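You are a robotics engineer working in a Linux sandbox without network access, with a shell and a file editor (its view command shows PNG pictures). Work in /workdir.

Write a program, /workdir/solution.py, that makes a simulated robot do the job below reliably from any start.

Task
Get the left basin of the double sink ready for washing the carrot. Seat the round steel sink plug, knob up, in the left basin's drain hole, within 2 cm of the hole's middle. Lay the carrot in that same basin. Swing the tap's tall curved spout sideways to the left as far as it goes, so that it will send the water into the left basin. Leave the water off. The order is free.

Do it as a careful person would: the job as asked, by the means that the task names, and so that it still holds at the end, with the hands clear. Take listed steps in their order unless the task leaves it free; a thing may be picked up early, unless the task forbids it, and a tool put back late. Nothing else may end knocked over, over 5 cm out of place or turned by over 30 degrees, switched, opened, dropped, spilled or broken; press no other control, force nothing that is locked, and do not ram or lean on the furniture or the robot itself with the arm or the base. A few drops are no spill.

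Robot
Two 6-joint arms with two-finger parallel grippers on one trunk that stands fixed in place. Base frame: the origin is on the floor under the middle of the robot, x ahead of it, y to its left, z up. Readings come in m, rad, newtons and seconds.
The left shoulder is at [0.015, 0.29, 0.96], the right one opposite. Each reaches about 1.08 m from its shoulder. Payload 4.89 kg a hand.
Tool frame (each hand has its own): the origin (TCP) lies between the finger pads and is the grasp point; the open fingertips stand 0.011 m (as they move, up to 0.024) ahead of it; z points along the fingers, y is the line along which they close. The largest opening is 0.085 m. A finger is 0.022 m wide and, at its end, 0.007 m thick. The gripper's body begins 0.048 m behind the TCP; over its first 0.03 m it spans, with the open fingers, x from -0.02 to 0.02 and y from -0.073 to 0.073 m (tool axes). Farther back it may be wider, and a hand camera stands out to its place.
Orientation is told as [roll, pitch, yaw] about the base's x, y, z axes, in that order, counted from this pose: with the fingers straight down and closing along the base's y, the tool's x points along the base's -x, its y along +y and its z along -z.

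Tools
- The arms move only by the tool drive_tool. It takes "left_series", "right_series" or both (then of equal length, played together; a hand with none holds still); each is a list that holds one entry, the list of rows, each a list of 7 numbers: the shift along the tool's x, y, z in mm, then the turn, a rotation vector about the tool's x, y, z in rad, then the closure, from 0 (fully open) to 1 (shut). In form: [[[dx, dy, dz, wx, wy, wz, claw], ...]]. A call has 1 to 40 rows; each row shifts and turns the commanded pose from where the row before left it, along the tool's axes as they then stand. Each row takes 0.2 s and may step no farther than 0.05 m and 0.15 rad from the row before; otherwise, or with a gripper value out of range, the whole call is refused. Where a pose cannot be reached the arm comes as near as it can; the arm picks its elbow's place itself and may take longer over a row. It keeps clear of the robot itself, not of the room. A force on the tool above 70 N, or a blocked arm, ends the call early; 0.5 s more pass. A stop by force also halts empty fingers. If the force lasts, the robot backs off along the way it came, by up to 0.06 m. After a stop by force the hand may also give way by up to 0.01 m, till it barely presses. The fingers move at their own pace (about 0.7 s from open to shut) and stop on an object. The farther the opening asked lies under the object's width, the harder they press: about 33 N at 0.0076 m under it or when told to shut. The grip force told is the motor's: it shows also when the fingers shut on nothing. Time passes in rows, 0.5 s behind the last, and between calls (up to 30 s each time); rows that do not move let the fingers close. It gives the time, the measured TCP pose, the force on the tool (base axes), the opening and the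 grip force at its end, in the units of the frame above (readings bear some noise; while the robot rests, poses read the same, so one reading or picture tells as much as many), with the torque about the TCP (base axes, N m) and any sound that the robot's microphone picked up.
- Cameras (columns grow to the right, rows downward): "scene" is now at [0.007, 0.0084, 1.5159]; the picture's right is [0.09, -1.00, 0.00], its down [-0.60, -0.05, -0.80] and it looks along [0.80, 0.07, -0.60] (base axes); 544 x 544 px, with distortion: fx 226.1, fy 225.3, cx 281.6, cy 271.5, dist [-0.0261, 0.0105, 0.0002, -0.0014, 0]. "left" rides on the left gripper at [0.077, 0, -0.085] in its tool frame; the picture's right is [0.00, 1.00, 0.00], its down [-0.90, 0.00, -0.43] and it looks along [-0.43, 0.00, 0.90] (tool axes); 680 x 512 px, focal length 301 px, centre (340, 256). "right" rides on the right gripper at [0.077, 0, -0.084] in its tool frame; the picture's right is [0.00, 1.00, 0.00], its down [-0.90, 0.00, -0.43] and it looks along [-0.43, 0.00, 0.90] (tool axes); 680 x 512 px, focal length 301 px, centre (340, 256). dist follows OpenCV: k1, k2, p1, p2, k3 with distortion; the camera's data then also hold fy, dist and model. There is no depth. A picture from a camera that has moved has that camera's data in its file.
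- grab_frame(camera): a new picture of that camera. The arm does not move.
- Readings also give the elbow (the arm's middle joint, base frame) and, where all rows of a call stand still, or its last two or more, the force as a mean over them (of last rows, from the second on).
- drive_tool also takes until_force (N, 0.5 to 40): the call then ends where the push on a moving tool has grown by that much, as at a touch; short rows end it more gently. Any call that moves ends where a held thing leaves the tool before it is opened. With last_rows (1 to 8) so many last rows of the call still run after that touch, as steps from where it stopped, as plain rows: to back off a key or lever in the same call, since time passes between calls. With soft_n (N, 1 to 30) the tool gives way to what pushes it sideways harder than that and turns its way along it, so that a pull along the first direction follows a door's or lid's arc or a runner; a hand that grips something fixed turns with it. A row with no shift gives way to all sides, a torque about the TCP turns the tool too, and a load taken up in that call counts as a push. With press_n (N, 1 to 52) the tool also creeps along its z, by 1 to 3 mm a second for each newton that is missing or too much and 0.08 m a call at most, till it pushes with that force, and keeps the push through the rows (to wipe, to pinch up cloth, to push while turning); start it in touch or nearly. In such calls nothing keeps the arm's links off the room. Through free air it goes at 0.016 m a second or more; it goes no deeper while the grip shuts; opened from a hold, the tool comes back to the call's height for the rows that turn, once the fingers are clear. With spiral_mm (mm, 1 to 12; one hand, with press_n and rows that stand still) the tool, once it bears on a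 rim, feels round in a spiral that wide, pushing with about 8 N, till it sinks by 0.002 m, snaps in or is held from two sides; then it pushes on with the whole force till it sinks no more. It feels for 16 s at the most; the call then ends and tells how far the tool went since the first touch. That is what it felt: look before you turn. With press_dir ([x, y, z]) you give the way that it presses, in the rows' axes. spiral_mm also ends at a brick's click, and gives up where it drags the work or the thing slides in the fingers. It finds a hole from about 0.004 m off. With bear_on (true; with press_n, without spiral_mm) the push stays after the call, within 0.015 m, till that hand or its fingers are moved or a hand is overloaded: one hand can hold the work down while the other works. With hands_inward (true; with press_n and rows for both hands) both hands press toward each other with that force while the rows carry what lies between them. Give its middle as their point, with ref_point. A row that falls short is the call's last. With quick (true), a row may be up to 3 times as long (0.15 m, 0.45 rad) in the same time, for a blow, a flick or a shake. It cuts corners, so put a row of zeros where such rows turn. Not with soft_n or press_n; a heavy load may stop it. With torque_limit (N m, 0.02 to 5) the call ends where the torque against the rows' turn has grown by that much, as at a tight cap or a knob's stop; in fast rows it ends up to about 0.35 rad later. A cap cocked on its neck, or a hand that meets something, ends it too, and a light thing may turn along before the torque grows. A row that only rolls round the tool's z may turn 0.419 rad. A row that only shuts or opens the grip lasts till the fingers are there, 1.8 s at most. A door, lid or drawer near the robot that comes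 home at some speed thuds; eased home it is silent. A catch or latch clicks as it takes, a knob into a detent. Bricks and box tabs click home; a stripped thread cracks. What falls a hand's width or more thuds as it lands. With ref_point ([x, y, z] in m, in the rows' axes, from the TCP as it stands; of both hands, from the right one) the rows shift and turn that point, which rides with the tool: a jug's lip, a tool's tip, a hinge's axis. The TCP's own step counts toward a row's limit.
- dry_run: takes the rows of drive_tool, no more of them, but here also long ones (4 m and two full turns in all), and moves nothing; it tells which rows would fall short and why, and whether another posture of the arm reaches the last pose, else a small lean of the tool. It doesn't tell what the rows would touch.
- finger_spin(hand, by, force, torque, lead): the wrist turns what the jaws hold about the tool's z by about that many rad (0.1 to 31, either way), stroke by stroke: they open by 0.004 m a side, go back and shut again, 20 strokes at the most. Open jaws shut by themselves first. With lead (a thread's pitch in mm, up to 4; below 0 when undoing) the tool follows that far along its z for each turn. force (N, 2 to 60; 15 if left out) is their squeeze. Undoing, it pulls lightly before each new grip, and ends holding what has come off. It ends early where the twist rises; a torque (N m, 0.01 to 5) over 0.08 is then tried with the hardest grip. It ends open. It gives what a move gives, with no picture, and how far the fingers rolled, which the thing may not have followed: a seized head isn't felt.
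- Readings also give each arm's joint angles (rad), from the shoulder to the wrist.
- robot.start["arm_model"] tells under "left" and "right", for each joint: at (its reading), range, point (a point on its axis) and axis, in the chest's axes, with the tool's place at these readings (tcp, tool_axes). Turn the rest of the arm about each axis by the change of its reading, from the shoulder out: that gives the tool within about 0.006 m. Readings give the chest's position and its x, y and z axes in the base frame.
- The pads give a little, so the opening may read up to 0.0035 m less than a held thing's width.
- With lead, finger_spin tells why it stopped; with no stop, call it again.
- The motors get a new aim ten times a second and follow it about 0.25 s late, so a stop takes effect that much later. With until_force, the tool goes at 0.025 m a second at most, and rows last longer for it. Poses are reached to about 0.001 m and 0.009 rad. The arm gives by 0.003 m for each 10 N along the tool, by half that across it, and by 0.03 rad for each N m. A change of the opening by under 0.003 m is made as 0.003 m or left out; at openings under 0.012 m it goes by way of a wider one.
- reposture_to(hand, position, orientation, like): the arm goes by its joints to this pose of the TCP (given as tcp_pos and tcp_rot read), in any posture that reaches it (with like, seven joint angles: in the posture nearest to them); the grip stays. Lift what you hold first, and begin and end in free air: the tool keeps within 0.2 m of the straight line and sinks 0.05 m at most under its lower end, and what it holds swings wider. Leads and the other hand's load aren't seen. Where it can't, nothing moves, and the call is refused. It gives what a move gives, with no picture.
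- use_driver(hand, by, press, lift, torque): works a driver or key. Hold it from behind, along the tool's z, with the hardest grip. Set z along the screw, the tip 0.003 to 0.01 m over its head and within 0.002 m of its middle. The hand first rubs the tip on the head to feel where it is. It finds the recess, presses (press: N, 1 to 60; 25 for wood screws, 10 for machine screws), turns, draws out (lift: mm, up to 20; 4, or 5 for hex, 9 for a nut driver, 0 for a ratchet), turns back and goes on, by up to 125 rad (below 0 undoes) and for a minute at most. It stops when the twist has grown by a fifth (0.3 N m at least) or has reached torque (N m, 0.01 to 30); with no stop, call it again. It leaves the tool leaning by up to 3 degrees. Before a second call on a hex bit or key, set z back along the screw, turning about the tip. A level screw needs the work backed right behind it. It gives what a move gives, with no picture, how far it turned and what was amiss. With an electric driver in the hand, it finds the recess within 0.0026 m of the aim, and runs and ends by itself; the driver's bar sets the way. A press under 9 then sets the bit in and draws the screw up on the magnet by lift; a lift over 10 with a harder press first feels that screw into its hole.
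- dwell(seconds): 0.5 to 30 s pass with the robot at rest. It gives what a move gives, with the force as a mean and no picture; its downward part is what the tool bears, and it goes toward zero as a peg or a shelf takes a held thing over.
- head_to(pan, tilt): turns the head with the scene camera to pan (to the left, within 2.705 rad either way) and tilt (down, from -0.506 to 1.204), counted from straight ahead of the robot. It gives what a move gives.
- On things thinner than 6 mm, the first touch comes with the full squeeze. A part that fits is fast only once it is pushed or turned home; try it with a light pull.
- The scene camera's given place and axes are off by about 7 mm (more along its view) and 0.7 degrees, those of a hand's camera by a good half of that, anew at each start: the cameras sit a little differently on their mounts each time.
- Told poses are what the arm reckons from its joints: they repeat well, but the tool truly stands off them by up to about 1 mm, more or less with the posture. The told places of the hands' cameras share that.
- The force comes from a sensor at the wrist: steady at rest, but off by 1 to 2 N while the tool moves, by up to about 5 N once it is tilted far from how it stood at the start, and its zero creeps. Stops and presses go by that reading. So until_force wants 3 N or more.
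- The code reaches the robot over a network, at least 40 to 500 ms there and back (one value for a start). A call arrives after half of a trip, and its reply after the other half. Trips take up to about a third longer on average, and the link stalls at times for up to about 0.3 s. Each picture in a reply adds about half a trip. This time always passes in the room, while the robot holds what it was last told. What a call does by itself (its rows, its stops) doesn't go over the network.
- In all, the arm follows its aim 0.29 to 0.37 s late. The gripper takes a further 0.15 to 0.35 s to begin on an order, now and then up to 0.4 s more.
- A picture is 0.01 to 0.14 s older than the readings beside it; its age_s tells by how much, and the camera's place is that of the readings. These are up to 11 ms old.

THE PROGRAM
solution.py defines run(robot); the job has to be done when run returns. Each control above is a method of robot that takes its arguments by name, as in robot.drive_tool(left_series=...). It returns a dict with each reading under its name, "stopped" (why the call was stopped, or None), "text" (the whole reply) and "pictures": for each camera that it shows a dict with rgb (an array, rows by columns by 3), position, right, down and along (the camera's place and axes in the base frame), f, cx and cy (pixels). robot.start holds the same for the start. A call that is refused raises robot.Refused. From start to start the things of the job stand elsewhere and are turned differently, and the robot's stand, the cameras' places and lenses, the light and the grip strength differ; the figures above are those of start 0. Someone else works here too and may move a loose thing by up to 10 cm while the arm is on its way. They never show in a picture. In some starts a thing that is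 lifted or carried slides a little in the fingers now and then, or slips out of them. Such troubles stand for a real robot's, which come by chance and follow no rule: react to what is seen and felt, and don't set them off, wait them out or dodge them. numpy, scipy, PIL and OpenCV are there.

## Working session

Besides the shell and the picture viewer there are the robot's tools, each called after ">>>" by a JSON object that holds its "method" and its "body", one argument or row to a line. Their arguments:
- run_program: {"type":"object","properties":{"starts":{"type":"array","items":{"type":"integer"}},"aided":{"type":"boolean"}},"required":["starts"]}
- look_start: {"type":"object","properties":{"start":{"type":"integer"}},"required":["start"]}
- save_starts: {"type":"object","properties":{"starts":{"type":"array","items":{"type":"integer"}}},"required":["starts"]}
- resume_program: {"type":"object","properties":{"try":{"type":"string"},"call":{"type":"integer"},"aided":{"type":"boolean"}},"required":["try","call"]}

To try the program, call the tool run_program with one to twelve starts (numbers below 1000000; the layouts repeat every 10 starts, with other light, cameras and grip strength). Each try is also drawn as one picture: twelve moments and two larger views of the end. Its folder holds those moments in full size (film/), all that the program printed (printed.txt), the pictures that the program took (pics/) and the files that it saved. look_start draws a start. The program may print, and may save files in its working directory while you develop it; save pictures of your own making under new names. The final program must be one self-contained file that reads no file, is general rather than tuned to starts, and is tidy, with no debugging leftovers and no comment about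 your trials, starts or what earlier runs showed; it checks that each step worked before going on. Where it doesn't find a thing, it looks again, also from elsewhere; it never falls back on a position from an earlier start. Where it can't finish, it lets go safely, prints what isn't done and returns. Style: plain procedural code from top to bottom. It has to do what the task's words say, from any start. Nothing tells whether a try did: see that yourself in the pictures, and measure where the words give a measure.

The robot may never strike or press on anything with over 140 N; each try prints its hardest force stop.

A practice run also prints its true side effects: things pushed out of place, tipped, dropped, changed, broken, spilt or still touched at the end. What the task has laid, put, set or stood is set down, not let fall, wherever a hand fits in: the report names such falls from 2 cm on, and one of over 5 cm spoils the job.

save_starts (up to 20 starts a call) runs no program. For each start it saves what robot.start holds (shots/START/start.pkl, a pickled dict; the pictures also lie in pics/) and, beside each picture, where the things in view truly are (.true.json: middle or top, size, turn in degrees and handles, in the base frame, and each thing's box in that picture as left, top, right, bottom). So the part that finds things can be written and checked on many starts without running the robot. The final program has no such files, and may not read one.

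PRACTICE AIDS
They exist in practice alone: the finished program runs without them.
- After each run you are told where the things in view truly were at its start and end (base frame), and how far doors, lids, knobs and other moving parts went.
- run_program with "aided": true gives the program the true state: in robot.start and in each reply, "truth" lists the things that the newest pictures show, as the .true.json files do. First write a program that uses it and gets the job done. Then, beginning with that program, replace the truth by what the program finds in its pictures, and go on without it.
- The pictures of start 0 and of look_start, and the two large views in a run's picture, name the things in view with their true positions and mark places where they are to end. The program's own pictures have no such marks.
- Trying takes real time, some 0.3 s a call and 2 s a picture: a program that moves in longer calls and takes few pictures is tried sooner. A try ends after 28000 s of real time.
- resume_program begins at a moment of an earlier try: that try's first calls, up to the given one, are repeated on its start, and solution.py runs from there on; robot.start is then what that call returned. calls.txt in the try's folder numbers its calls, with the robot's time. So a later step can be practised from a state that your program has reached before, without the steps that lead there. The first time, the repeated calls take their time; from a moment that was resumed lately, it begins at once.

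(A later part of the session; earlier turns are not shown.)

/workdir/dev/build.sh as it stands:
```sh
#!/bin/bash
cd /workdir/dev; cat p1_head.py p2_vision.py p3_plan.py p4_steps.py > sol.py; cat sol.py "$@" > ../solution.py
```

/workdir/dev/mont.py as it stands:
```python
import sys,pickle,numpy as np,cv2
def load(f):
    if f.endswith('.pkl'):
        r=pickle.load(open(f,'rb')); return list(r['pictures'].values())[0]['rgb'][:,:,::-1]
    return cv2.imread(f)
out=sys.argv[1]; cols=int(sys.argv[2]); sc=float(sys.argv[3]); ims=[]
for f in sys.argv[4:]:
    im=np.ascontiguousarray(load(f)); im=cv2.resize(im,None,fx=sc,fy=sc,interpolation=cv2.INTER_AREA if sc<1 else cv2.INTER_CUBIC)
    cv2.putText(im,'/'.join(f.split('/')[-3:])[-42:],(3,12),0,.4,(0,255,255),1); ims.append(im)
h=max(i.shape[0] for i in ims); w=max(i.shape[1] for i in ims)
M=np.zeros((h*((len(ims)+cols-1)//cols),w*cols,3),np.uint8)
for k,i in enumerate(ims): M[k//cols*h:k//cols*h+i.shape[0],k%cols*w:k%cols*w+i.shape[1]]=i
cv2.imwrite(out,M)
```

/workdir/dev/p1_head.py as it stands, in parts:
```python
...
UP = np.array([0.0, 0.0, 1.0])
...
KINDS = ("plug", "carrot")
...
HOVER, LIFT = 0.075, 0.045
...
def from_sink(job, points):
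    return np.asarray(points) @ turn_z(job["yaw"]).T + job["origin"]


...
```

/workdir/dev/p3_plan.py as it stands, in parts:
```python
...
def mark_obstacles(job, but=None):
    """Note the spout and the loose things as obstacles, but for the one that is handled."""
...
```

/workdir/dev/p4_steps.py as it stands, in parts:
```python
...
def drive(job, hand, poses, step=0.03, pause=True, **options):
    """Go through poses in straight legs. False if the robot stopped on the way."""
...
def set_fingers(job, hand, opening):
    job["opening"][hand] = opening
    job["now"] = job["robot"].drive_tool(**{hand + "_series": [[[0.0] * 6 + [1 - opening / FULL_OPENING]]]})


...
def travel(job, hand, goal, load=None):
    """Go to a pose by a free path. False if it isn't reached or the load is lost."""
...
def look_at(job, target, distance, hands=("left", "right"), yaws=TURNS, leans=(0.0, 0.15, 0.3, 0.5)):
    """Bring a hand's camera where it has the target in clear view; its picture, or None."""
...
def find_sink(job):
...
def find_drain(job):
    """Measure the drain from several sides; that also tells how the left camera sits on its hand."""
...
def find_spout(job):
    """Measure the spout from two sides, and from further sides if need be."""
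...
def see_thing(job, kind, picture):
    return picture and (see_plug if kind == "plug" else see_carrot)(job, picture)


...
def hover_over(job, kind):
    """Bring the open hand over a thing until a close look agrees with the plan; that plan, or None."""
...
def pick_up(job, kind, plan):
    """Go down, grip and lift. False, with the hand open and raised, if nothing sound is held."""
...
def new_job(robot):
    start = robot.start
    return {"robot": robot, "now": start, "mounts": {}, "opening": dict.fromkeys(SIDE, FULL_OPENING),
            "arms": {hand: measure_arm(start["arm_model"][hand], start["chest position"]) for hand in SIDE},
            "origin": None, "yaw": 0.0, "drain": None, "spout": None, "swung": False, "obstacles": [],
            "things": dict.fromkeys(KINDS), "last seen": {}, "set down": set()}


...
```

>>> {"method": "run_program", "body": {
  "starts": [0,1,3,4,5]
}}

```text
start 0: the program ran to its end; ended at 167 s after 76 calls; force stops 0; side effects: none; picture: runs/008_start0/film.png
truly, at the start (base frame, m): sink plug middle [0.366, 0.401, 0.874], turned -23.0 degrees; left plug hole top [0.557, -0.032, 0.68], turned -90.0 degrees; carrot middle [0.769, 0.418, 0.876], turned -173.0 degrees; left sink basin top [0.557, -0.032, 0.684], turned -90.0 degrees; tap spout middle [0.687, -0.249, 1.131], turned to 20.0 degrees (shut 20.0, open -45.0)
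truly, at the end (base frame, m): sink plug middle [0.557, -0.032, 0.694], turned -24.0 degrees; left plug hole top [0.557, -0.032, 0.68], turned -90.0 degrees; carrot middle [0.541, 0.045, 0.7], turned -164.0 degrees; left sink basin top [0.557, -0.032, 0.684], turned -90.0 degrees; tap spout middle [0.701, -0.199, 1.131], turned to -50.0 degrees (shut 20.0, open -45.0); bin liner middle [0.672, 0.569, 1.132]; scrap bin middle [0.672, 0.568, 1.102], turned -90.0 degrees
truly, parts that move: tap spout turns from 20 (shut) to -45 (open) degrees: 20 at the start, -50 to 20 on the way, -50 at the end; tap lever turns from 0 (shut) to 35 (open) degrees: 0 at the start, 0 to 0 on the way, 0 at the end; tap temperature knob turns from 0 (shut) to 80 (open) degrees: 0 at the start, 0 to 0 on the way, 0 at the end; tip-out tray turns from 0 (shut) to 40 (open) degrees: -0 at the start, -0 to -0 on the way, -0 at the end; utensil drawer slides from 0 (shut) to 380 (open) mm: 0 at the start, 0 to 0 on the way, 0 at the end
set down {'plug', 'carrot'} swung True

start 1: the program ran to its end; ended at 169 s after 66 calls; force stops 0; side effects: none; picture: runs/008_start1/film.png
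truly, at the start (base frame, m): sink plug middle [0.507, 0.396, 0.874], turned 147.0 degrees; left plug hole top [0.557, -0.032, 0.68], turned -90.0 degrees; carrot middle [0.768, 0.268, 0.876], turned -13.0 degrees; left sink basin top [0.557, -0.032, 0.684], turned -90.0 degrees; tap spout middle [0.687, -0.25, 1.131], turned to 20.0 degrees (shut 20.0, open -45.0)
truly, at the end (base frame, m): sink plug middle [0.56, -0.03, 0.695], turned 149.0 degrees; left plug hole top [0.557, -0.032, 0.68], turned -90.0 degrees; carrot middle [0.575, 0.041, 0.7], turned -15.0 degrees; left sink basin top [0.557, -0.032, 0.684], turned -90.0 degrees; tap spout middle [0.701, -0.199, 1.131], turned to -50.0 degrees (shut 20.0, open -45.0); bin liner middle [0.672, 0.568, 1.132]; scrap bin middle [0.672, 0.568, 1.102], turned -90.0 degrees
truly, parts that move: tap spout turns from 20 (shut) to -45 (open) degrees: 20 at the start, -50 to 20 on the way, -50 at the end; tap lever turns from 0 (shut) to 35 (open) degrees: 0 at the start, 0 to 0 on the way, 0 at the end; tap temperature knob turns from 0 (shut) to 80 (open) degrees: 0 at the start, 0 to 0 on the way, 0 at the end; tip-out tray turns from 0 (shut) to 40 (open) degrees: -0 at the start, -0 to -0 on the way, -0 at the end; utensil drawer slides from 0 (shut) to 380 (open) mm: 0 at the start, 0 to 0 on the way, 0 at the end
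set down {'carrot', 'plug'} swung True

start 3: the program ran to its end; ended at 181 s after 82 calls; force stops 0; side effects: none; picture: runs/008_start3/film.png
truly, at the start (base frame, m): sink plug middle [0.444, 0.328, 0.874], turned 117.0 degrees; left plug hole top [0.557, -0.032, 0.68], turned -90.0 degrees; carrot middle [0.739, 0.334, 0.876], turned 36.0 degrees; left sink basin top [0.557, -0.032, 0.684], turned -90.0 degrees; tap spout middle [0.687, -0.25, 1.131], turned to 20.0 degrees (shut 20.0, open -45.0)
truly, at the end (base frame, m): sink plug middle [0.556, -0.031, 0.694], turned 114.0 degrees; left plug hole top [0.557, -0.032, 0.68], turned -90.0 degrees; carrot middle [0.474, -0.027, 0.7], turned 76.0 degrees; left sink basin top [0.557, -0.032, 0.684], turned -90.0 degrees; tap spout middle [0.701, -0.199, 1.131], turned to -50.0 degrees (shut 20.0, open -45.0); bin liner middle [0.672, 0.568, 1.132]; scrap bin middle [0.672, 0.568, 1.102], turned -90.0 degrees
truly, parts that move: tap spout turns from 20 (shut) to -45 (open) degrees: 20 at the start, -50 to 20 on the way, -50 at the end; tap lever turns from 0 (shut) to 35 (open) degrees: 0 at the start, 0 to 0 on the way, 0 at the end; tap temperature knob turns from 0 (shut) to 80 (open) degrees: 0 at the start, 0 to 0 on the way, 0 at the end; tip-out tray turns from 0 (shut) to 40 (open) degrees: -0 at the start, -0 to -0 on the way, -0 at the end; utensil drawer slides from 0 (shut) to 380 (open) mm: 0 at the start, 0 to 0 on the way, 0 at the end
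set down {'carrot', 'plug'} swung True

start 4: the program ran to its end; ended at 158 s after 67 calls; force stops 0; side effects: none; picture: runs/008_start4/film.png
truly, at the start (base frame, m): sink plug middle [0.543, 0.187, 0.874], turned 120.0 degrees; left plug hole top [0.807, -0.082, 0.68], turned -90.0 degrees; carrot middle [0.69, 0.381, 0.876], turned -86.0 degrees; left sink basin top [0.807, -0.082, 0.684], turned -90.0 degrees; tap spout middle [0.937, -0.3, 1.131], turned to 20.0 degrees (shut 20.0, open -45.0)
truly, at the end (base frame, m): sink plug middle [0.807, -0.08, 0.695], turned 122.0 degrees; left plug hole top [0.807, -0.082, 0.68], turned -90.0 degrees; carrot middle [0.732, -0.095, 0.7], turned -74.0 degrees; left sink basin top [0.807, -0.082, 0.684], turned -90.0 degrees; tap spout middle [0.951, -0.249, 1.131], turned to -50.0 degrees (shut 20.0, open -45.0)
truly, parts that move: tap spout turns from 20 (shut) to -45 (open) degrees: 20 at the start, -50 to 20 on the way, -50 at the end; tap lever turns from 0 (shut) to 35 (open) degrees: 0 at the start, 0 to 0 on the way, 0 at the end; tap temperature knob turns from 0 (shut) to 80 (open) degrees: 0 at the start, 0 to 0 on the way, 0 at the end; tip-out tray turns from 0 (shut) to 40 (open) degrees: -0 at the start, -0 to -0 on the way, -0 at the end; utensil drawer slides from 0 (shut) to 380 (open) mm: 0 at the start, 0 to 0 on the way, 0 at the end
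set down {'carrot', 'plug'} swung True

start 5: the program ran to its end; ended at 143 s after 58 calls; force stops 0; side effects: none; picture: runs/008_start5/film.png
truly, at the start (base frame, m): sink plug middle [0.319, 0.435, 0.874], turned -175.0 degrees; left plug hole top [0.557, -0.032, 0.68], turned -90.0 degrees; carrot middle [0.731, 0.328, 0.876], turned -78.0 degrees; left sink basin top [0.557, -0.032, 0.684], turned -90.0 degrees; tap spout middle [0.687, -0.249, 1.131], turned to 20.0 degrees (shut 20.0, open -45.0)
truly, at the end (base frame, m): sink plug middle [0.556, -0.032, 0.694], turned -175.0 degrees; left plug hole top [0.557, -0.032, 0.68], turned -90.0 degrees; carrot middle [0.475, -0.053, 0.7], turned -75.0 degrees; left sink basin top [0.557, -0.032, 0.684], turned -90.0 degrees; tap spout middle [0.701, -0.199, 1.131], turned to -50.0 degrees (shut 20.0, open -45.0); bin liner middle [0.672, 0.569, 1.132]; scrap bin middle [0.672, 0.568, 1.102], turned -90.0 degrees
truly, parts that move: tap spout turns from 20 (shut) to -45 (open) degrees: 20 at the start, -50 to 20 on the way, -50 at the end; tap lever turns from 0 (shut) to 35 (open) degrees: 0 at the start, 0 to 0 on the way, 0 at the end; tap temperature knob turns from 0 (shut) to 80 (open) degrees: 0 at the start, 0 to 0 on the way, 0 at the end; tip-out tray turns from 0 (shut) to 40 (open) degrees: -0 at the start, -0 to -0 on the way, -0 at the end; utensil drawer slides from 0 (shut) to 380 (open) mm: 0 at the start, 0 to 0 on the way, 0 at the end
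set down {'carrot', 'plug'} swung True
```

>>> {"method": "run_program", "body": {
  "starts": [6,7,8,9,12]
}}

```text
start 6: the program ran to its end; ended at 146 s after 61 calls; force stops 0; side effects: none; picture: runs/009_start6/film.png
truly, at the start (base frame, m): sink plug middle [0.303, 0.424, 0.874], turned -144.0 degrees; left plug hole top [0.557, -0.032, 0.68], turned -90.0 degrees; carrot middle [0.587, 0.256, 0.876], turned 158.0 degrees; left sink basin top [0.557, -0.032, 0.684], turned -90.0 degrees; tap spout middle [0.687, -0.25, 1.131], turned to 20.0 degrees (shut 20.0, open -45.0)
truly, at the end (base frame, m): sink plug middle [0.556, -0.031, 0.694], turned -141.0 degrees; left plug hole top [0.557, -0.032, 0.68], turned -90.0 degrees; carrot middle [0.519, -0.097, 0.7], turned 151.0 degrees; left sink basin top [0.557, -0.032, 0.684], turned -90.0 degrees; tap spout middle [0.701, -0.199, 1.131], turned to -50.0 degrees (shut 20.0, open -45.0); bin liner middle [0.672, 0.568, 1.132]; scrap bin middle [0.672, 0.568, 1.102], turned -90.0 degrees
truly, parts that move: tap spout turns from 20 (shut) to -45 (open) degrees: 20 at the start, -50 to 20 on the way, -50 at the end; tap lever turns from 0 (shut) to 35 (open) degrees: 0 at the start, 0 to 0 on the way, 0 at the end; tap temperature knob turns from 0 (shut) to 80 (open) degrees: 0 at the start, 0 to 0 on the way, 0 at the end; tip-out tray turns from 0 (shut) to 40 (open) degrees: -0 at the start, -0 to -0 on the way, -0 at the end; utensil drawer slides from 0 (shut) to 380 (open) mm: 0 at the start, 0 to 0 on the way, 0 at the end
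set down {'plug', 'carrot'} swung True

start 7: the program ran to its end; ended at 143 s after 62 calls; force stops 0; side effects: none; picture: runs/009_start7/film.png
truly, at the start (base frame, m): sink plug middle [0.322, 0.311, 0.874], turned 128.0 degrees; left plug hole top [0.557, -0.032, 0.68], turned -90.0 degrees; carrot middle [0.718, 0.384, 0.876], turned -114.0 degrees; left sink basin top [0.557, -0.032, 0.684], turned -90.0 degrees; tap spout middle [0.687, -0.25, 1.131], turned to 20.0 degrees (shut 20.0, open -45.0)
truly, at the end (base frame, m): sink plug middle [0.558, -0.036, 0.696], turned 128.0 degrees; left plug hole top [0.557, -0.032, 0.68], turned -90.0 degrees; carrot middle [0.481, -0.009, 0.7], turned -104.0 degrees; left sink basin top [0.557, -0.032, 0.684], turned -90.0 degrees; tap spout middle [0.701, -0.199, 1.131], turned to -50.0 degrees (shut 20.0, open -45.0); bin liner middle [0.672, 0.568, 1.132]; scrap bin middle [0.672, 0.568, 1.102], turned -90.0 degrees
truly, parts that move: tap spout turns from 20 (shut) to -45 (open) degrees: 20 at the start, -50 to 20 on the way, -50 at the end; tap lever turns from 0 (shut) to 35 (open) degrees: 0 at the start, 0 to 0 on the way, 0 at the end; tap temperature knob turns from 0 (shut) to 80 (open) degrees: 0 at the start, 0 to 0 on the way, 0 at the end; tip-out tray turns from 0 (shut) to 40 (open) degrees: -0 at the start, -0 to -0 on the way, -0 at the end; utensil drawer slides from 0 (shut) to 380 (open) mm: 0 at the start, 0 to 0 on the way, 0 at the end
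set down {'carrot', 'plug'} swung True

start 8: the program ran to its end; ended at 146 s after 62 calls; force stops 0; side effects: none; picture: runs/009_start8/film.png
truly, at the start (base frame, m): sink plug middle [0.313, 0.379, 0.874], turned 145.0 degrees; left plug hole top [0.557, 0.019, 0.68], turned -90.0 degrees; carrot middle [0.631, 0.42, 0.876], turned -124.0 degrees; left sink basin top [0.557, 0.019, 0.684], turned -90.0 degrees; tap spout middle [0.687, -0.199, 1.131], turned to 20.0 degrees (shut 20.0, open -45.0)
truly, at the end (base frame, m): sink plug middle [0.556, 0.019, 0.694], turned 145.0 degrees; left plug hole top [0.557, 0.019, 0.68], turned -90.0 degrees; carrot middle [0.491, 0.062, 0.7], turned -119.0 degrees; left sink basin top [0.557, 0.019, 0.684], turned -90.0 degrees; tap spout middle [0.701, -0.149, 1.131], turned to -50.0 degrees (shut 20.0, open -45.0); bin liner middle [0.672, 0.619, 1.132]; scrap bin middle [0.672, 0.618, 1.102], turned -90.0 degrees
truly, parts that move: tap spout turns from 20 (shut) to -45 (open) degrees: 20 at the start, -50 to 20 on the way, -50 at the end; tap lever turns from 0 (shut) to 35 (open) degrees: 0 at the start, 0 to 0 on the way, 0 at the end; tap temperature knob turns from 0 (shut) to 80 (open) degrees: 0 at the start, 0 to 0 on the way, 0 at the end; tip-out tray turns from 0 (shut) to 40 (open) degrees: -0 at the start, -0 to -0 on the way, -0 at the end; utensil drawer slides from 0 (shut) to 380 (open) mm: 0 at the start, 0 to 0 on the way, 0 at the end
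set down {'plug', 'carrot'} swung True

start 9: the program ran to its end; ended at 139 s after 62 calls; force stops 0; side effects: none; picture: runs/009_start9/film.png
truly, at the start (base frame, m): sink plug middle [0.433, 0.328, 0.874], turned 37.0 degrees; left plug hole top [0.557, -0.032, 0.68], turned -90.0 degrees; carrot middle [0.579, 0.39, 0.876], turned -9.0 degrees; left sink basin top [0.557, -0.032, 0.684], turned -90.0 degrees; tap spout middle [0.687, -0.25, 1.131], turned to 20.0 degrees (shut 20.0, open -45.0)
truly, at the end (base frame, m): sink plug middle [0.557, -0.036, 0.696], turned 39.0 degrees; left plug hole top [0.557, -0.032, 0.68], turned -90.0 degrees; carrot middle [0.574, 0.044, 0.7], turned -14.0 degrees; left sink basin top [0.557, -0.032, 0.684], turned -90.0 degrees; tap spout middle [0.701, -0.199, 1.131], turned to -50.0 degrees (shut 20.0, open -45.0); bin liner middle [0.672, 0.568, 1.132]; scrap bin middle [0.672, 0.568, 1.102], turned -90.0 degrees
truly, parts that move: tap spout turns from 20 (shut) to -45 (open) degrees: 20 at the start, -50 to 20 on the way, -50 at the end; tap lever turns from 0 (shut) to 35 (open) degrees: 0 at the start, 0 to 0 on the way, 0 at the end; tap temperature knob turns from 0 (shut) to 80 (open) degrees: 0 at the start, 0 to 0 on the way, 0 at the end; tip-out tray turns from 0 (shut) to 40 (open) degrees: -0 at the start, -0 to -0 on the way, -0 at the end; utensil drawer slides from 0 (shut) to 380 (open) mm: 0 at the start, 0 to 0 on the way, 0 at the end
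set down {'plug', 'carrot'} swung True

start 12: the program ran to its end; ended at 146 s after 62 calls; force stops 0; side effects: none; picture: runs/009_start12/film.png
truly, at the start (base frame, m): sink plug middle [0.297, 0.234, 0.874], turned -83.0 degrees; left plug hole top [0.557, -0.032, 0.68], turned -90.0 degrees; carrot middle [0.396, 0.482, 0.876], turned -48.0 degrees; left sink basin top [0.557, -0.032, 0.684], turned -90.0 degrees; tap spout middle [0.687, -0.25, 1.131], turned to 20.0 degrees (shut 20.0, open -45.0)
truly, at the end (base frame, m): sink plug middle [0.557, -0.038, 0.696], turned -83.0 degrees; left plug hole top [0.557, -0.032, 0.68], turned -90.0 degrees; carrot middle [0.608, 0.026, 0.7], turned -45.0 degrees; left sink basin top [0.557, -0.032, 0.684], turned -90.0 degrees; tap spout middle [0.701, -0.199, 1.131], turned to -50.0 degrees (shut 20.0, open -45.0); bin liner middle [0.672, 0.568, 1.132]; scrap bin middle [0.672, 0.568, 1.102], turned -90.0 degrees
truly, parts that move: tap spout turns from 20 (shut) to -45 (open) degrees: 20 at the start, -50 to 20 on the way, -50 at the end; tap lever turns from 0 (shut) to 35 (open) degrees: 0 at the start, 0 to 0 on the way, 0 at the end; tap temperature knob turns from 0 (shut) to 80 (open) degrees: 0 at the start, 0 to 0 on the way, 0 at the end; tip-out tray turns from 0 (shut) to 40 (open) degrees: -0 at the start, -0 to -0 on the way, -0 at the end; utensil drawer slides from 0 (shut) to 380 (open) mm: 0 at the start, 0 to 0 on the way, 0 at the end
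set down {'carrot', 'plug'} swung True
```

```bash
cd /workdir; for s in 1 3; do echo == $s; cut -c1-210 runs/008_start$s/log.txt | sed "s/'level': //; s/'place': //; s/stopped in row/STOP/; s/(.* hand): the force on the tool changed.*//; s/, '\[..\]'//g"; done
```

```text
== 1
0.0 s00 find_sink [] True [[0.552, -0.034, 0.0], -0.004]
0.0 s00 see_thing ['plug'] {[0.4897, 0.3933, 0.868], 0.86, 'yaw': 0.0, 'score': 0.532} 
0.0 s00 see_thing ['carrot'] {[0.7794, 0.2532, 0.874], 0.86, 'yaw': -0.189, 'misfit': 0.005} 
   13.8 TRAVEL FAILED right [0.4415, -0.3548, 1.2519] [0.439, -0.3352, 1.2518]
15.2 s02 find_spout [] True [{'pivot': [0.1766, -0.1984], 'angle': 0.344, 'score': 0.288}]
37.4 s05 find_drain [] True [[0.5575, -0.0308, 0.681], {'left': [[-0.0019, 0.0022, -0.0004], [-0.0046, 0.0029, -0.0013]]}]
37.4 s05 plan_for [] {'cost': 0.001, 'hand': 'left', 'pose': [[0.4897, 0.3933, 0.8945]], 'lean': 0.0, 'twist': -1.309, 'depth': 0.01, 'total': 0.045, 'spot': None, 'rest': [[0.5575, -0.0308, 0.7155], '[
45.6 s06 see_thing ['plug'] {[0.5073, 0.3959, 0.868], 0.86, 'yaw': 0.0, 'score': 0.544} 
45.6 s06 plan_for [] {'cost': 0.001, 'hand': 'left', 'pose': [[0.5073, 0.3959, 0.8945]], 'lean': 0.0, 'twist': -1.309, 'depth': 0.01, 'total': 0.044, 'spot': None, 'rest': [[0.5575, -0.0308, 0.7155], '[
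48.4 s07 see_thing ['plug'] {[0.5073, 0.3966, 0.868], 0.86, 'yaw': 0.0, 'score': 0.622} 
   54.0 drive left [0.5067, 0.3967, 0.8945] [-0.1, -0.2, -0.2] w 0.0451 6 
   56.6 set_fingers left [0.5066, 0.3967, 0.8946] [-0.1, 0.1, -0.2] w 0.0157  
58.5 s09 pick_up ['plug'] True 
   71.7 drive left [0.5594, -0.0298, 0.7223] [-1.4, -0.9, -0.4] w 0.0157 5 STOP 15 
   73.6 drive left [0.5594, -0.0296, 0.7223] [-0.7, -0.3, 0.3] w 0.0157 10 STOP 5 
   75.3 set_fingers left [0.5594, -0.0296, 0.7223] [-0.4, -0.3, -0.3] w 0.0353  
77.7 s11 see_thing ['plug'] {[0.5601, -0.0288, 0.692], 0.684, 'yaw': 0.0, 'score': 0.655} 
77.7 s11 set_down ['plug'] True 
83.1 s12 see_thing ['plug'] {[0.5607, -0.0295, 0.692], 0.684, 'yaw': 0.0, 'score': 0.749} 
83.1 s12 see_thing ['carrot'] None 
83.1 s12 check_basin [] None [{'plug'}]
83.1 s12 plan_for [] {'cost': 0.475, 'hand': 'left', 'pose': [[0.779, 0.2508, 0.8883]], 'lean': 0.0, 'twist': 0.0, 'depth': 0.015, 'total': 0.589, 'spot': None, 'rest': [[0.6019, 0.0381, 0.7125]
88.3 s13 see_thing ['carrot'] {[0.799, 0.2623, 0.874], 0.86, 'yaw': -0.219, 'misfit': 0.009} 
88.3 s13 plan_for [] {'cost': 0.489, 'hand': 'left', 'pose': [[0.7985, 0.2599, 0.8883]], 'lean': 0.0, 'twist': 0.0, 'depth': 0.015, 'total': 0.602, 'spot': None, 'rest': [[0.6019, 0.0381, 0.7125], '[..]
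90.8 s14 see_thing ['carrot'] {[0.7981, 0.2624, 0.874], 0.86, 'yaw': -0.229, 'misfit': 0.007} 
   96.0 drive left [0.7979, 0.2602, 0.8884] [-0.2, 0.3, 0.0] w 0.0599 6 
   98.6 set_fingers left [0.7979, 0.26, 0.8883] [0.4, -0.1, 0.8] w 0.0283  
100.6 s16 pick_up ['carrot'] True 
   113.1 drive left [0.6032, 0.037, 0.7118] [0.0, 0.4, 0.1] w 0.028 5 STOP 19 
   114.8 set_fingers left [0.6031, 0.0371, 0.7118] [-0.4, 0.4, 0.0] w 0.0504  
117.1 s18 see_thing ['carrot'] {[0.6058, 0.0337, 0.698], 0.684, 'yaw': -0.283, 'misfit': 0.008} 
117.1 s18 set_down ['carrot'] True 
121.6 s19 see_thing ['plug'] {[0.5607, -0.0295, 0.692], 0.684, 'yaw': 0.0, 'score': 0.734} 
121.6 s19 see_thing ['carrot'] {[0.6027, 0.0347, 0.698], 0.684, 'yaw': -0.251, 'misfit': 0.006} 
121.6 s19 check_basin [] None [{'carrot', 'plug'}]
   132.8 set_fingers right [0.5744, -0.3668, 1.1497] [-0.3, 0.6, -0.7] w 0.0  
   136.9 drive right [0.6285, -0.3205, 1.1505] [-0.9, 0.5, -0.9] w 0.0 6 
   153.5 drive right [0.6225, -0.1512, 1.1503] [-1.5, 0.4, -0.5] w 0.0 6 STOP 32 
   155.0 drive right [0.6226, -0.1511, 1.1503] [-1.4, -0.4, -0.6] w 0.0 6 STOP 3 
164.5 s21 find_spout [] True [{'pivot': [0.1712, -0.2002], 'angle': -0.822, 'score': 0.371}]
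164.5 s21 swing_spout [] True 
== 3
0.0 s00 find_sink [] True [[0.552, -0.03, 0.0], 0.004]
0.0 s00 see_thing ['plug'] {[0.4336, 0.326, 0.868], 0.86, 'yaw': 0.0, 'score': 0.551} 
0.0 s00 see_thing ['carrot'] {[0.7503, 0.3487, 0.874], 0.86, 'yaw': 0.601, 'misfit': 0.013} 
10.4 s02 find_spout [] True [{'pivot': [0.1721, -0.2082], 'angle': 0.349, 'score': 0.272}]
31.0 s05 find_drain [] True [[0.5548, -0.031, 0.681], {'left': [[0.0006, -0.0014, 0.0002], [0.0036, -0.0009, 0.001]]}]
31.0 s05 plan_for [] {'cost': 0.002, 'hand': 'left', 'pose': [[0.4336, 0.326, 0.8945]], 'lean': 0.0, 'twist': -1.309, 'depth': 0.01, 'total': 0.046, 'spot': None, 'rest': [[0.5548, -0.031, 0.7155], '[..
38.1 s06 see_thing ['plug'] {[0.4417, 0.3264, 0.868], 0.86, 'yaw': 0.0, 'score': 0.511} 
   42.8 drive left [0.4422, 0.3262, 0.8948] [0.3, -0.1, 0.4] w 0.0451 6 
   45.7 set_fingers left [0.4422, 0.3262, 0.8949] [0.5, -0.5, 0.6] w 0.0157  
47.4 s08 pick_up ['plug'] True 
   50.1 drive left [0.4548, 0.228, 0.9398] [0.2, -1.2, -0.1] w 0.0  STOP 6 (left hand): the held thing left the tool; the commanded pose is now the 
   50.1 TRAVEL FAILED left [0.5548, -0.031, 0.7605] [0.4548, 0.228, 0.9398]
   52.3 set_fingers left [0.4546, 0.2282, 0.9397] [-0.2, -1.0, 0.2] w 0.0348  
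52.3 s09 set_down ['plug'] False 
52.3 s10 see_thing ['plug'] {[0.4464, 0.2617, 0.868], 0.86, 'yaw': 0.0, 'score': 0.494} 
52.3 s10 find_thing ['plug'] {[0.4464, 0.2617, 0.868], 0.86, 'yaw': 0.0, 'score': 0.494} 
52.3 s10 plan_for [] {'cost': 0.001, 'hand': 'left', 'pose': [[0.4464, 0.2617, 0.8945]], 'lean': 0.0, 'twist': -1.309, 'depth': 0.01, 'total': 0.044, 'spot': None, 'rest': [[0.5548, -0.031, 0.7155], '[.
55.0 s11 see_thing ['plug'] {[0.4464, 0.261, 0.868], 0.86, 'yaw': 0.0, 'score': 0.58} 
   59.9 drive left [0.4468, 0.2607, 0.8937] [0.1, -0.5, -0.2] w 0.0448 6 
   62.6 set_fingers left [0.4468, 0.2607, 0.8939] [0.1, -1.1, 0.3] w 0.0157  
   64.1 drive left [0.4464, 0.2604, 0.9393] [0.2, -0.2, -0.1] w 0.0  STOP 4 (left hand): the held thing left the tool; the commanded pose is now the 
   65.8 set_fingers left [0.4464, 0.2604, 0.9392] [0.1, -0.7, 0.1] w 0.0448  
67.4 s12 pick_up ['plug'] False 
67.4 s13 see_thing ['plug'] {[0.4424, 0.2604, 0.868], 0.86, 'yaw': 0.0, 'score': 0.593} 
67.4 s13 find_thing ['plug'] {[0.4424, 0.2604, 0.868], 0.86, 'yaw': 0.0, 'score': 0.593} 
67.4 s13 plan_for [] {'cost': 0.001, 'hand': 'left', 'pose': [[0.4424, 0.2604, 0.8945]], 'lean': 0.0, 'twist': -1.309, 'depth': 0.01, 'total': 0.044, 'spot': None, 'rest': [[0.5548, -0.031, 0.7155], '[.
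69.8 s14 see_thing ['plug'] {[0.4424, 0.2604, 0.868], 0.86, 'yaw': 0.0, 'score': 0.603} 
   74.5 drive left [0.4429, 0.2608, 0.8935] [0.2, -0.5, 0.3] w 0.0448 6 
   77.2 set_fingers left [0.443, 0.2609, 0.8939] [-0.2, -0.2, -0.1] w 0.0157  
78.9 s16 pick_up ['plug'] True 
   90.3 drive left [0.5552, -0.0315, 0.7146] [0.5, -0.5, 0.4] w 0.0157 5 STOP 18 
   91.8 set_fingers left [0.5552, -0.0315, 0.7146] [0.2, -0.6, 0.2] w 0.0351  
93.7 s18 see_thing ['plug'] {[0.5529, -0.0303, 0.692], 0.684, 'yaw': 0.0, 'score': 0.648} 
93.7 s18 set_down ['plug'] True 
98.7 s19 see_thing ['plug'] {[0.5523, -0.0303, 0.692], 0.684, 'yaw': 0.0, 'score': 0.734} 
98.7 s19 see_thing ['carrot'] None 
98.7 s19 check_basin [] None [{'plug'}]
98.7 s19 plan_for [] {'cost': 1.349, 'hand': 'left', 'pose': [[0.7434, 0.344, 0.886]], 'lean': 0.611, 'twist': 0.0, 'depth': 0.015, 'total': 1.584, 'spot': None, 'rest': [[0.4838, 0.0052, 0.71]]
103.7 s20 see_thing ['carrot'] {[0.7705, 0.3587, 0.874], 0.86, 'yaw': 0.613, 'misfit': 0.047} 
103.7 s20 plan_for [] {'cost': 1.223, 'hand': 'left', 'pose': [[0.7636, 0.3538, 0.886]], 'lean': 0.611, 'twist': 0.0, 'depth': 0.015, 'total': 1.456, 'spot': None, 'rest': [[0.4838, 0.0052, 0.71], '[..]
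105.7 s21 see_thing ['carrot'] {[0.7705, 0.3587, 0.874], 0.86, 'yaw': 0.619, 'misfit': 0.04} 
   110.1 drive left [0.7641, 0.3542, 0.887] [0.5, -1.1, 0.9] w 0.0599 6 
   113.1 set_fingers left [0.764, 0.3543, 0.8871] [0.9, -1.0, 0.9] w 0.03  
114.9 s23 pick_up ['carrot'] True 
   127.8 drive left [0.4818, 0.0059, 0.7125] [0.5, -1.4, 0.8] w 0.03 5 STOP 17 
   129.3 set_fingers left [0.4818, 0.006, 0.7125] [0.4, -1.1, 1.1] w 0.05  
131.3 s25 see_thing ['carrot'] {[0.4828, 0.017, 0.698], 0.684, 'yaw': 1.319, 'misfit': 0.041} 
131.3 s25 set_down ['carrot'] True 
136.1 s26 see_thing ['plug'] {[0.5523, -0.0303, 0.692], 0.684, 'yaw': 0.0, 'score': 0.724} 
136.1 s26 see_thing ['carrot'] {[0.4781, 0.003, 0.698], 0.684, 'yaw': 1.313, 'misfit': 0.001} 
136.1 s26 check_basin [] None [{'carrot', 'plug'}]
   147.2 set_fingers right [0.5741, -0.373, 1.151] [0.9, -4.2, 0.0] w 0.0  
   150.9 drive right [0.6267, -0.3267, 1.1495] [0.7, -4.3, 0.0] w 0.0 6 
   167.6 drive right [0.6243, -0.1508, 1.1498] [0.0, -4.3, 0.7] w 0.0 6 STOP 35 
   168.9 drive right [0.6243, -0.1507, 1.1497] [0.1, -4.7, 0.7] w 0.0 6 STOP 3 
177.4 s28 find_spout [] True [{'pivot': [0.173, -0.2073], 'angle': -0.88, 'score': 0.379}]
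177.4 s28 swing_spout [] True 
```

```bash
cd /workdir; cat > dev/lg.sh <<'E'
#!/bin/bash
# usage: lg.sh run pattern
cut -c1-230 runs/$1/log.txt | sed "s/'level': //; s/'place': //; s/stopped in row/STOP/; s/(.* hand): the force on the tool changed.*//; s/, '\[..\]'//g; s/'yaw': 0.0, //; s/; the commanded.*//" | grep -E "${2:-.}"
E
chmod +x dev/lg.sh; for r in 009_start7 009_start9 009_start12 008_start4; do echo == $r; dev/lg.sh $r "plug|find_drain|FAILED|w 0.015" | grep -v check_basin; done; grep -h FAILED runs/00[89]*/log.txt; head -12 runs/008_start1/calls.txt | cut -c1-300
```

```text
== 009_start7
0.0 s00 see_thing ['plug'] {[0.3389, 0.3053, 0.868], 0.86, 'score': 0.616} 
29.3 s05 find_drain [] True [[0.5556, -0.0314, 0.681], {'left': [[0.0026, 0.0004, 0.0007], [-0.0005, 0.0038, -0.0001]]}]
36.1 s06 see_thing ['plug'] {[0.3238, 0.3133, 0.868], 0.86, 'score': 0.332} 
38.0 s07 see_thing ['plug'] {[0.3211, 0.3139, 0.868], 0.86, 'score': 0.375} 
   44.7 set_fingers left [0.3214, 0.314, 0.8944] [0.1, 0.1, 0.0] w 0.0157  
46.2 s09 pick_up ['plug'] True 
   57.8 drive left [0.5573, -0.0327, 0.717] [-0.1, 0.2, -0.4] w 0.0157 5 STOP 18 
61.0 s11 see_thing ['plug'] {[0.5553, -0.0361, 0.692], 0.684, 'score': 0.551} 
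61.0 s11 set_down ['plug'] True 
65.5 s12 see_thing ['plug'] {[0.5567, -0.036, 0.692], 0.684, 'score': 0.66} 
101.2 s19 see_thing ['plug'] {[0.5567, -0.0353, 0.692], 0.684, 'score': 0.661} 
== 009_start9
0.0 s00 see_thing ['plug'] {[0.4544, 0.3273, 0.868], 0.86, 'score': 0.578} 
29.1 s05 find_drain [] True [[0.5567, -0.0329, 0.681], {'left': [[-0.0008, -0.0012, -0.0002], [0.0016, 0.0024, 0.0005]]}]
35.9 s06 see_thing ['plug'] {[0.4351, 0.3291, 0.868], 0.86, 'score': 0.39} 
38.0 s07 see_thing ['plug'] {[0.4331, 0.3291, 0.868], 0.86, 'score': 0.576} 
   44.5 set_fingers left [0.4337, 0.3286, 0.8946] [0.1, 0.2, -0.4] w 0.0156  
46.0 s09 pick_up ['plug'] True 
   57.4 drive left [0.5558, -0.0354, 0.7178] [0.2, 0.3, -0.1] w 0.0156 5 STOP 18 
60.6 s11 see_thing ['plug'] {[0.5557, -0.0369, 0.692], 0.684, 'score': 0.545} 
60.6 s11 set_down ['plug'] True 
65.3 s12 see_thing ['plug'] {[0.5565, -0.0363, 0.692], 0.684, 'score': 0.654} 
97.1 s19 see_thing ['plug'] {[0.5565, -0.0363, 0.692], 0.684, 'score': 0.675} 
== 009_start12
0.0 s00 see_thing ['plug'] {[0.3113, 0.2246, 0.868], 0.86, 'score': 0.572} 
30.4 s05 find_drain [] True [[0.555, -0.0334, 0.681], {'left': [[0.0018, -0.0014, 0.0009], [0.0002, -0.0063, -0.0]]}]
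37.2 s06 see_thing ['plug'] {[0.2956, 0.2359, 0.868], 0.86, 'score': 0.325} 
39.5 s07 see_thing ['plug'] {[0.2949, 0.2366, 0.868], 0.86, 'score': 0.357} 
   46.2 set_fingers left [0.2948, 0.2369, 0.8951] [0.4, -0.3, 0.4] w 0.0156  
47.9 s09 pick_up ['plug'] True 
   59.1 drive left [0.5558, -0.0349, 0.7181] [0.5, 0.2, -0.7] w 0.0156 5 STOP 17 
62.4 s11 see_thing ['plug'] {[0.5541, -0.0367, 0.692], 0.684, 'score': 0.571} 
62.4 s11 set_down ['plug'] True 
67.2 s12 see_thing ['plug'] {[0.555, -0.0388, 0.692], 0.684, 'score': 0.644} 
102.7 s19 see_thing ['plug'] {[0.5557, -0.0388, 0.692], 0.684, 'score': 0.64} 
== 008_start4
0.0 s00 see_thing ['plug'] {[0.5442, 0.1879, 0.868], 0.86, 'score': 0.491} 
31.0 s05 find_drain [] True [[0.8082, -0.0818, 0.681], {'left': [[-0.0019, -0.0009, -0.0005], [-0.0023, -0.0024, -0.0006]]}]
37.7 s06 see_thing ['plug'] {[0.5456, 0.186, 0.868], 0.86, 'score': 0.303} 
48.2 s07 pick_up ['plug'] False 
48.2 s08 see_thing ['plug'] {[0.6251, 0.2362, 0.868], 0.86, 'score': 0.53} 
48.2 s08 find_thing ['plug'] {[0.6251, 0.2362, 0.868], 0.86, 'score': 0.53} 
50.9 s09 see_thing ['plug'] {[0.6217, 0.2349, 0.868], 0.86, 'score': 0.361} 
   57.9 set_fingers left [0.622, 0.2346, 0.8939] [0.5, -0.6, 0.0] w 0.0155  
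59.4 s11 pick_up ['plug'] True 
   70.9 drive left [0.8081, -0.0823, 0.7144] [0.9, -0.2, 0.2] w 0.0155 5 STOP 19 
74.4 s13 see_thing ['plug'] {[0.8075, -0.079, 0.692], 0.684, 'score': 0.696} 
74.4 s13 set_down ['plug'] True 
79.0 s14 see_thing ['plug'] {[0.8069, -0.0798, 0.692], 0.684, 'score': 0.695} 
112.6 s20 see_thing ['plug'] {[0.8076, -0.0798, 0.692], 0.684, 'score': 0.711} 
   13.8 TRAVEL FAILED right [0.4415, -0.3548, 1.2519] [0.439, -0.3352, 1.2518]
   50.1 TRAVEL FAILED left [0.5548, -0.031, 0.7605] [0.4548, 0.228, 0.9398]
1 4.6 s drive_tool
2 8.0 s drive_tool
3 8.4 s grab_frame
4 11.1 s drive_tool
5 12.5 s drive_tool
6 13.8 s drive_tool
7 15.2 s drive_tool
8 15.7 s grab_frame
9 19.4 s drive_tool
10 24.7 s drive_tool
11 25.2 s grab_frame
12 29.8 s drive_tool
```

```bash
cd /workdir; python dev/mont.py /tmp/m.png 4 0.6 runs/008_start1/s{03,04,05,07,08,09,10,11}.pkl runs/008_start3/s{20,22,23,24}.pkl runs/008_start1/s{14,15,16,17}.pkl
```

```text
(no output)
```

View /tmp/m.png

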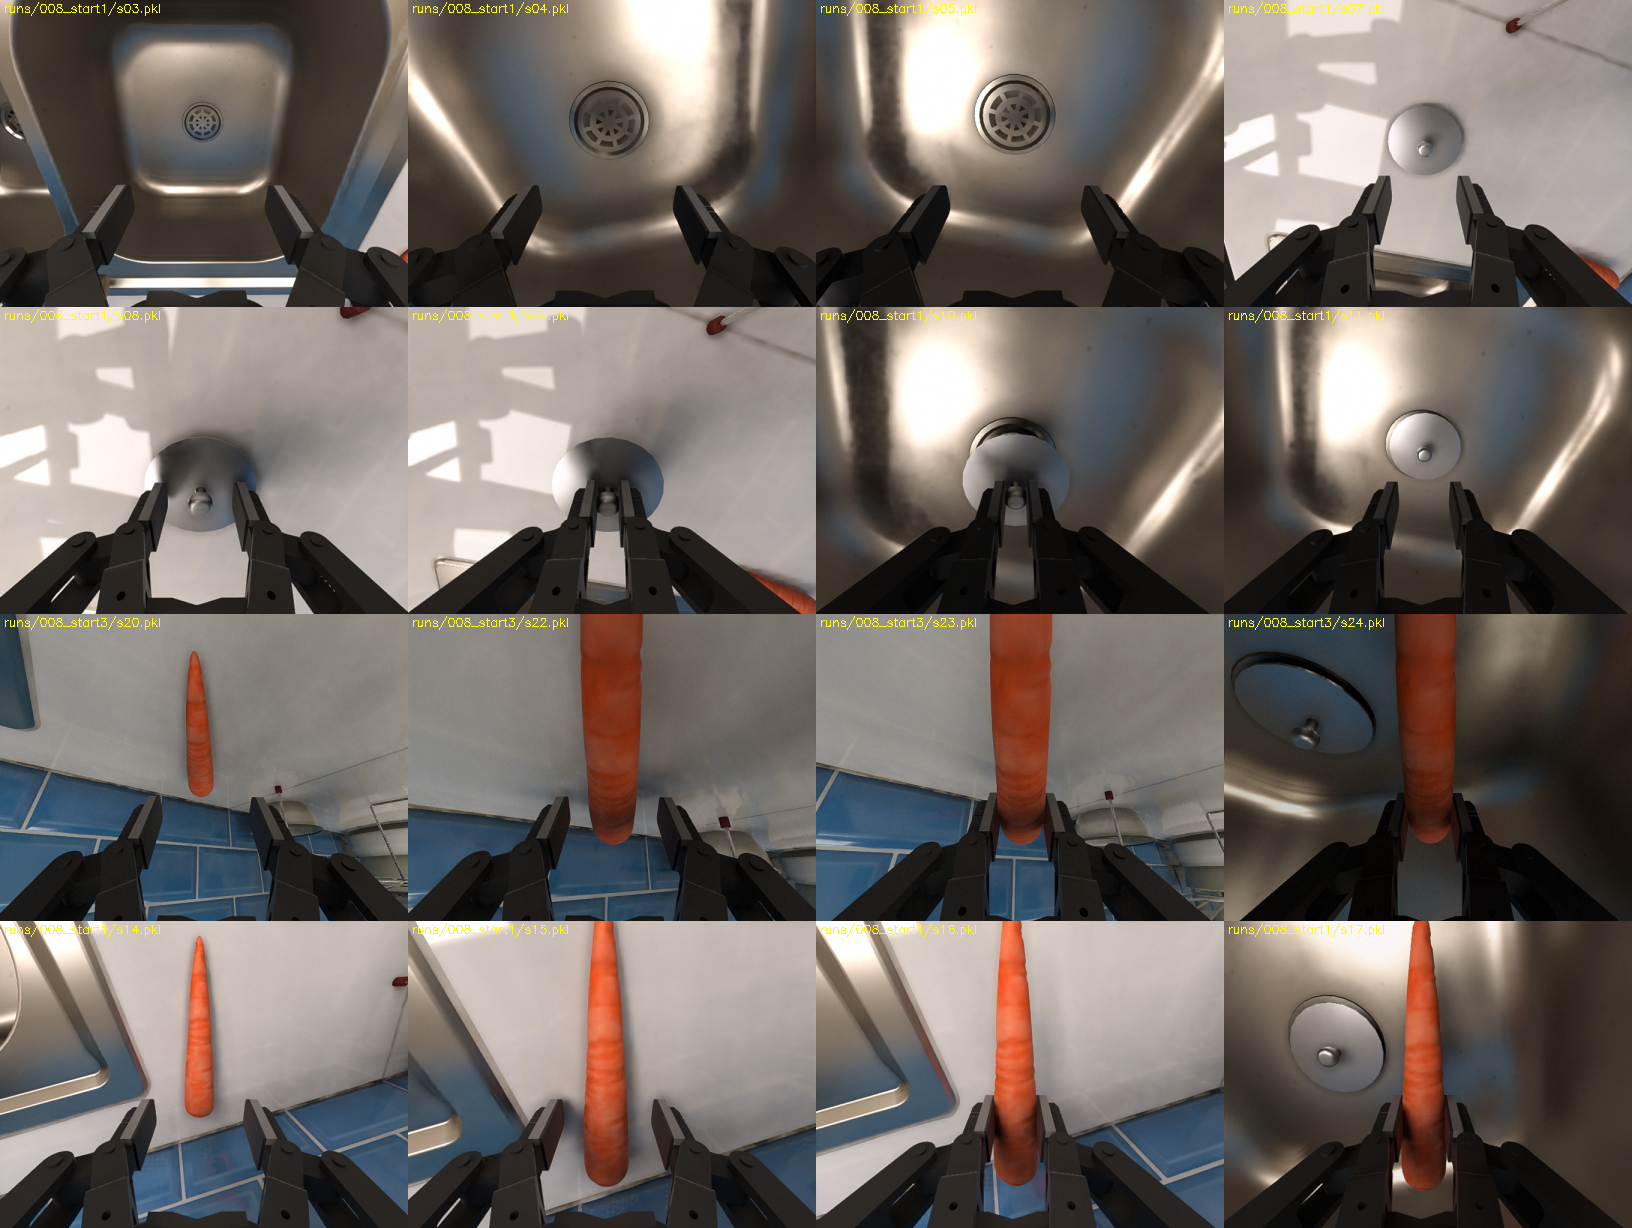

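```bash
cd /workdir; cat > dev/crop.py <<'E'
import sys,pickle,numpy as np,cv2
out=sys.argv[1]; cols=int(sys.argv[2]); x0,y0,x1,y1,sc=map(float,sys.argv[3].split(',')); ims=[]
for f in sys.argv[4:]:
    im=list(pickle.load(open(f,'rb'))['pictures'].values())[0]['rgb'][int(y0):int(y1),int(x0):int(x1),::-1]
    im=cv2.resize(np.ascontiguousarray(im),None,fx=sc,fy=sc,interpolation=cv2.INTER_CUBIC)
    cv2.putText(im,'/'.join(f.split('/')[-2:]),(3,12),0,.4,(0,0,255),1); ims.append(im)
while len(ims)%cols: ims.append(0*ims[0])
cv2.imwrite(out,np.vstack([np.hstack(ims[i:i+cols]) for i in range(0,len(ims),cols)]))
E
python dev/crop.py /tmp/m.png 5 250,145,430,325,1.5 runs/009_start7/s07.pkl runs/009_start9/s07.pkl runs/009_start12/s07.pkl runs/008_start4/s06.pkl runs/008_start4/s09.pkl runs/008_start0/s06.pkl runs/008_start5/s06.pkl runs/009_start6/s06.pkl runs/009_start8/s06.pkl runs/008_start3/s14.pkl runs/009_start7/s11.pkl runs/009_start9/s11.pkl runs/009_start12/s11.pkl runs/008_start4/s13.pkl runs/008_start3/s18.pkl; dev/lg.sh 008_start4 | sed -n 6,16p
```

```text
31.0 s05 plan_for [] {'cost': 0.023, 'hand': 'left', 'pose': [[0.5442, 0.1879, 0.8945]], 'lean': 0.0, 'twist': -1.309, 'depth': 0.01, 'total': 0.066, 'spot': None, 'rest': [[0.8082, -0.0818, 0.7155]]} 
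37.7 s06 see_thing ['plug'] {[0.5456, 0.186, 0.868], 0.86, 'score': 0.303} 
   42.2 drive left [0.5459, 0.1857, 0.8943] [0.6, -0.6, -0.4] w 0.0454 6 
   44.6 set_fingers left [0.5457, 0.1857, 0.8943] [0.4, -0.3, -0.3] w 0.0  
   46.2 set_fingers left [0.5457, 0.1857, 0.8943] [0.5, -0.6, -0.3] w 0.0454  
48.2 s07 pick_up ['plug'] False 
48.2 s08 see_thing ['plug'] {[0.6251, 0.2362, 0.868], 0.86, 'score': 0.53} 
48.2 s08 find_thing ['plug'] {[0.6251, 0.2362, 0.868], 0.86, 'score': 0.53} 
48.2 s08 plan_for [] {'cost': 0.001, 'hand': 'left', 'pose': [[0.6251, 0.2362, 0.8945]], 'lean': 0.0, 'twist': -1.309, 'depth': 0.01, 'total': 0.044, 'spot': None, 'rest': [[0.8082, -0.0818, 0.7155]]} 
50.9 s09 see_thing ['plug'] {[0.6217, 0.2349, 0.868], 0.86, 'score': 0.361} 
   55.4 drive left [0.622, 0.2348, 0.8945] [1.0, -0.3, -0.4] w 0.0454 6 
```

View /tmp/m.png

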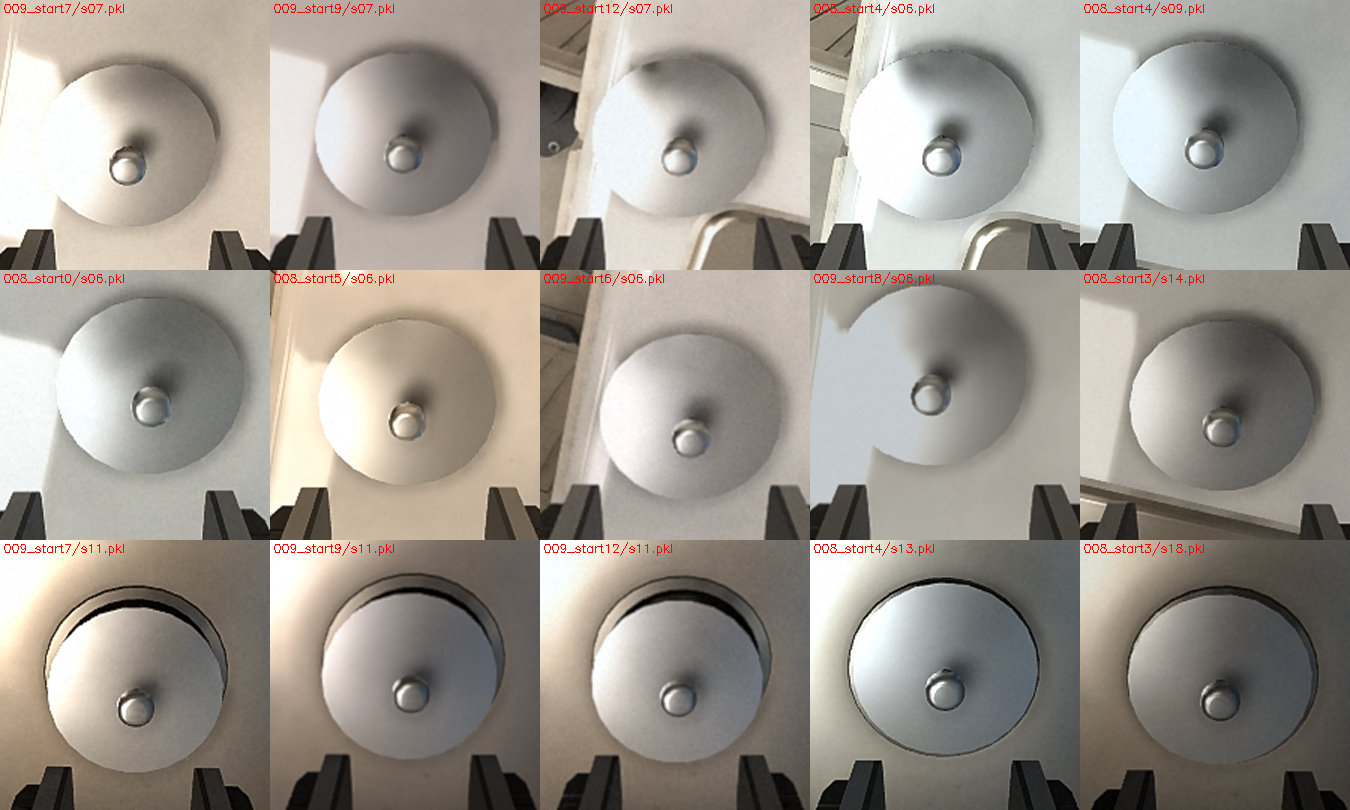

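```bash
cd /workdir; cat > dev/x_drop.py <<'E'

def truth_of(job, name):
    for cam in ("left", "scene"):
        r = job["robot"].grab_frame(camera=cam)
        for t in r["truth"]:
            if name in str(t.get("name")):
                return t
def run(robot):
    job = new_job(robot)
    find_sink(job)
    for kind in KINDS:
        job["things"][kind] = see_thing(job, kind, robot.start["pictures"]["scene"])
    mark_obstacles(job)
    find_spout(job) and find_drain(job)
    plan = hover_over(job, "plug")
    pick_up(job, "plug", plan)
    hand, (position, axes) = plan["hand"], plan["rest"]
    travel(job, hand, (position + LIFT * UP, axes), plan["load"])
    drive(job, hand, [(position + LIFT * UP, axes)])
    drive(job, hand, [(position - 0.02 * UP, axes)], 0.003, until_force=5)
    print(job["now"]["left_tcp_pos"], truth_of(job, "sink plug"))
    for f in (10, 20, 32):
        job["now"] = robot.drive_tool(left_series=[[[0.0] * 6 + [1.0]] * 8], press_n=f)
        print(f, job["now"]["left_tcp_pos"], job["now"]["left_contact_force"], job["now"]["stopped"], job["now"]["text"][-200:].replace("\n", " | "))
    set_fingers(job, hand, 0.04)
    drive(job, hand, [(position + HOVER * UP, axes)], 0.015)
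    print(truth_of(job, "sink plug"))
    for v in (0.0, 0.08, 0.125, 0.14, 0.155, 0.17, 0.185, 0.15, 0.165):
        job["things"]["plug"] = None
        plan = hover_over(job, "plug")
        if not plan or not pick_up(job, "plug", plan):
            print("no pick"); break
        axes = plan["pose"][1]
        travel(job, "left", (from_sink(job, [0.0, v, 0.94]), axes), plan["load"])
        set_fingers(job, "left", 0.05)
        robot.dwell(seconds=2)
        look_at(job, job["drain"], 0.38)
        t = truth_of(job, "sink plug")
        print(v, t)
E
dev/build.sh trace.py x_drop.py
```

```text
(no output)
```

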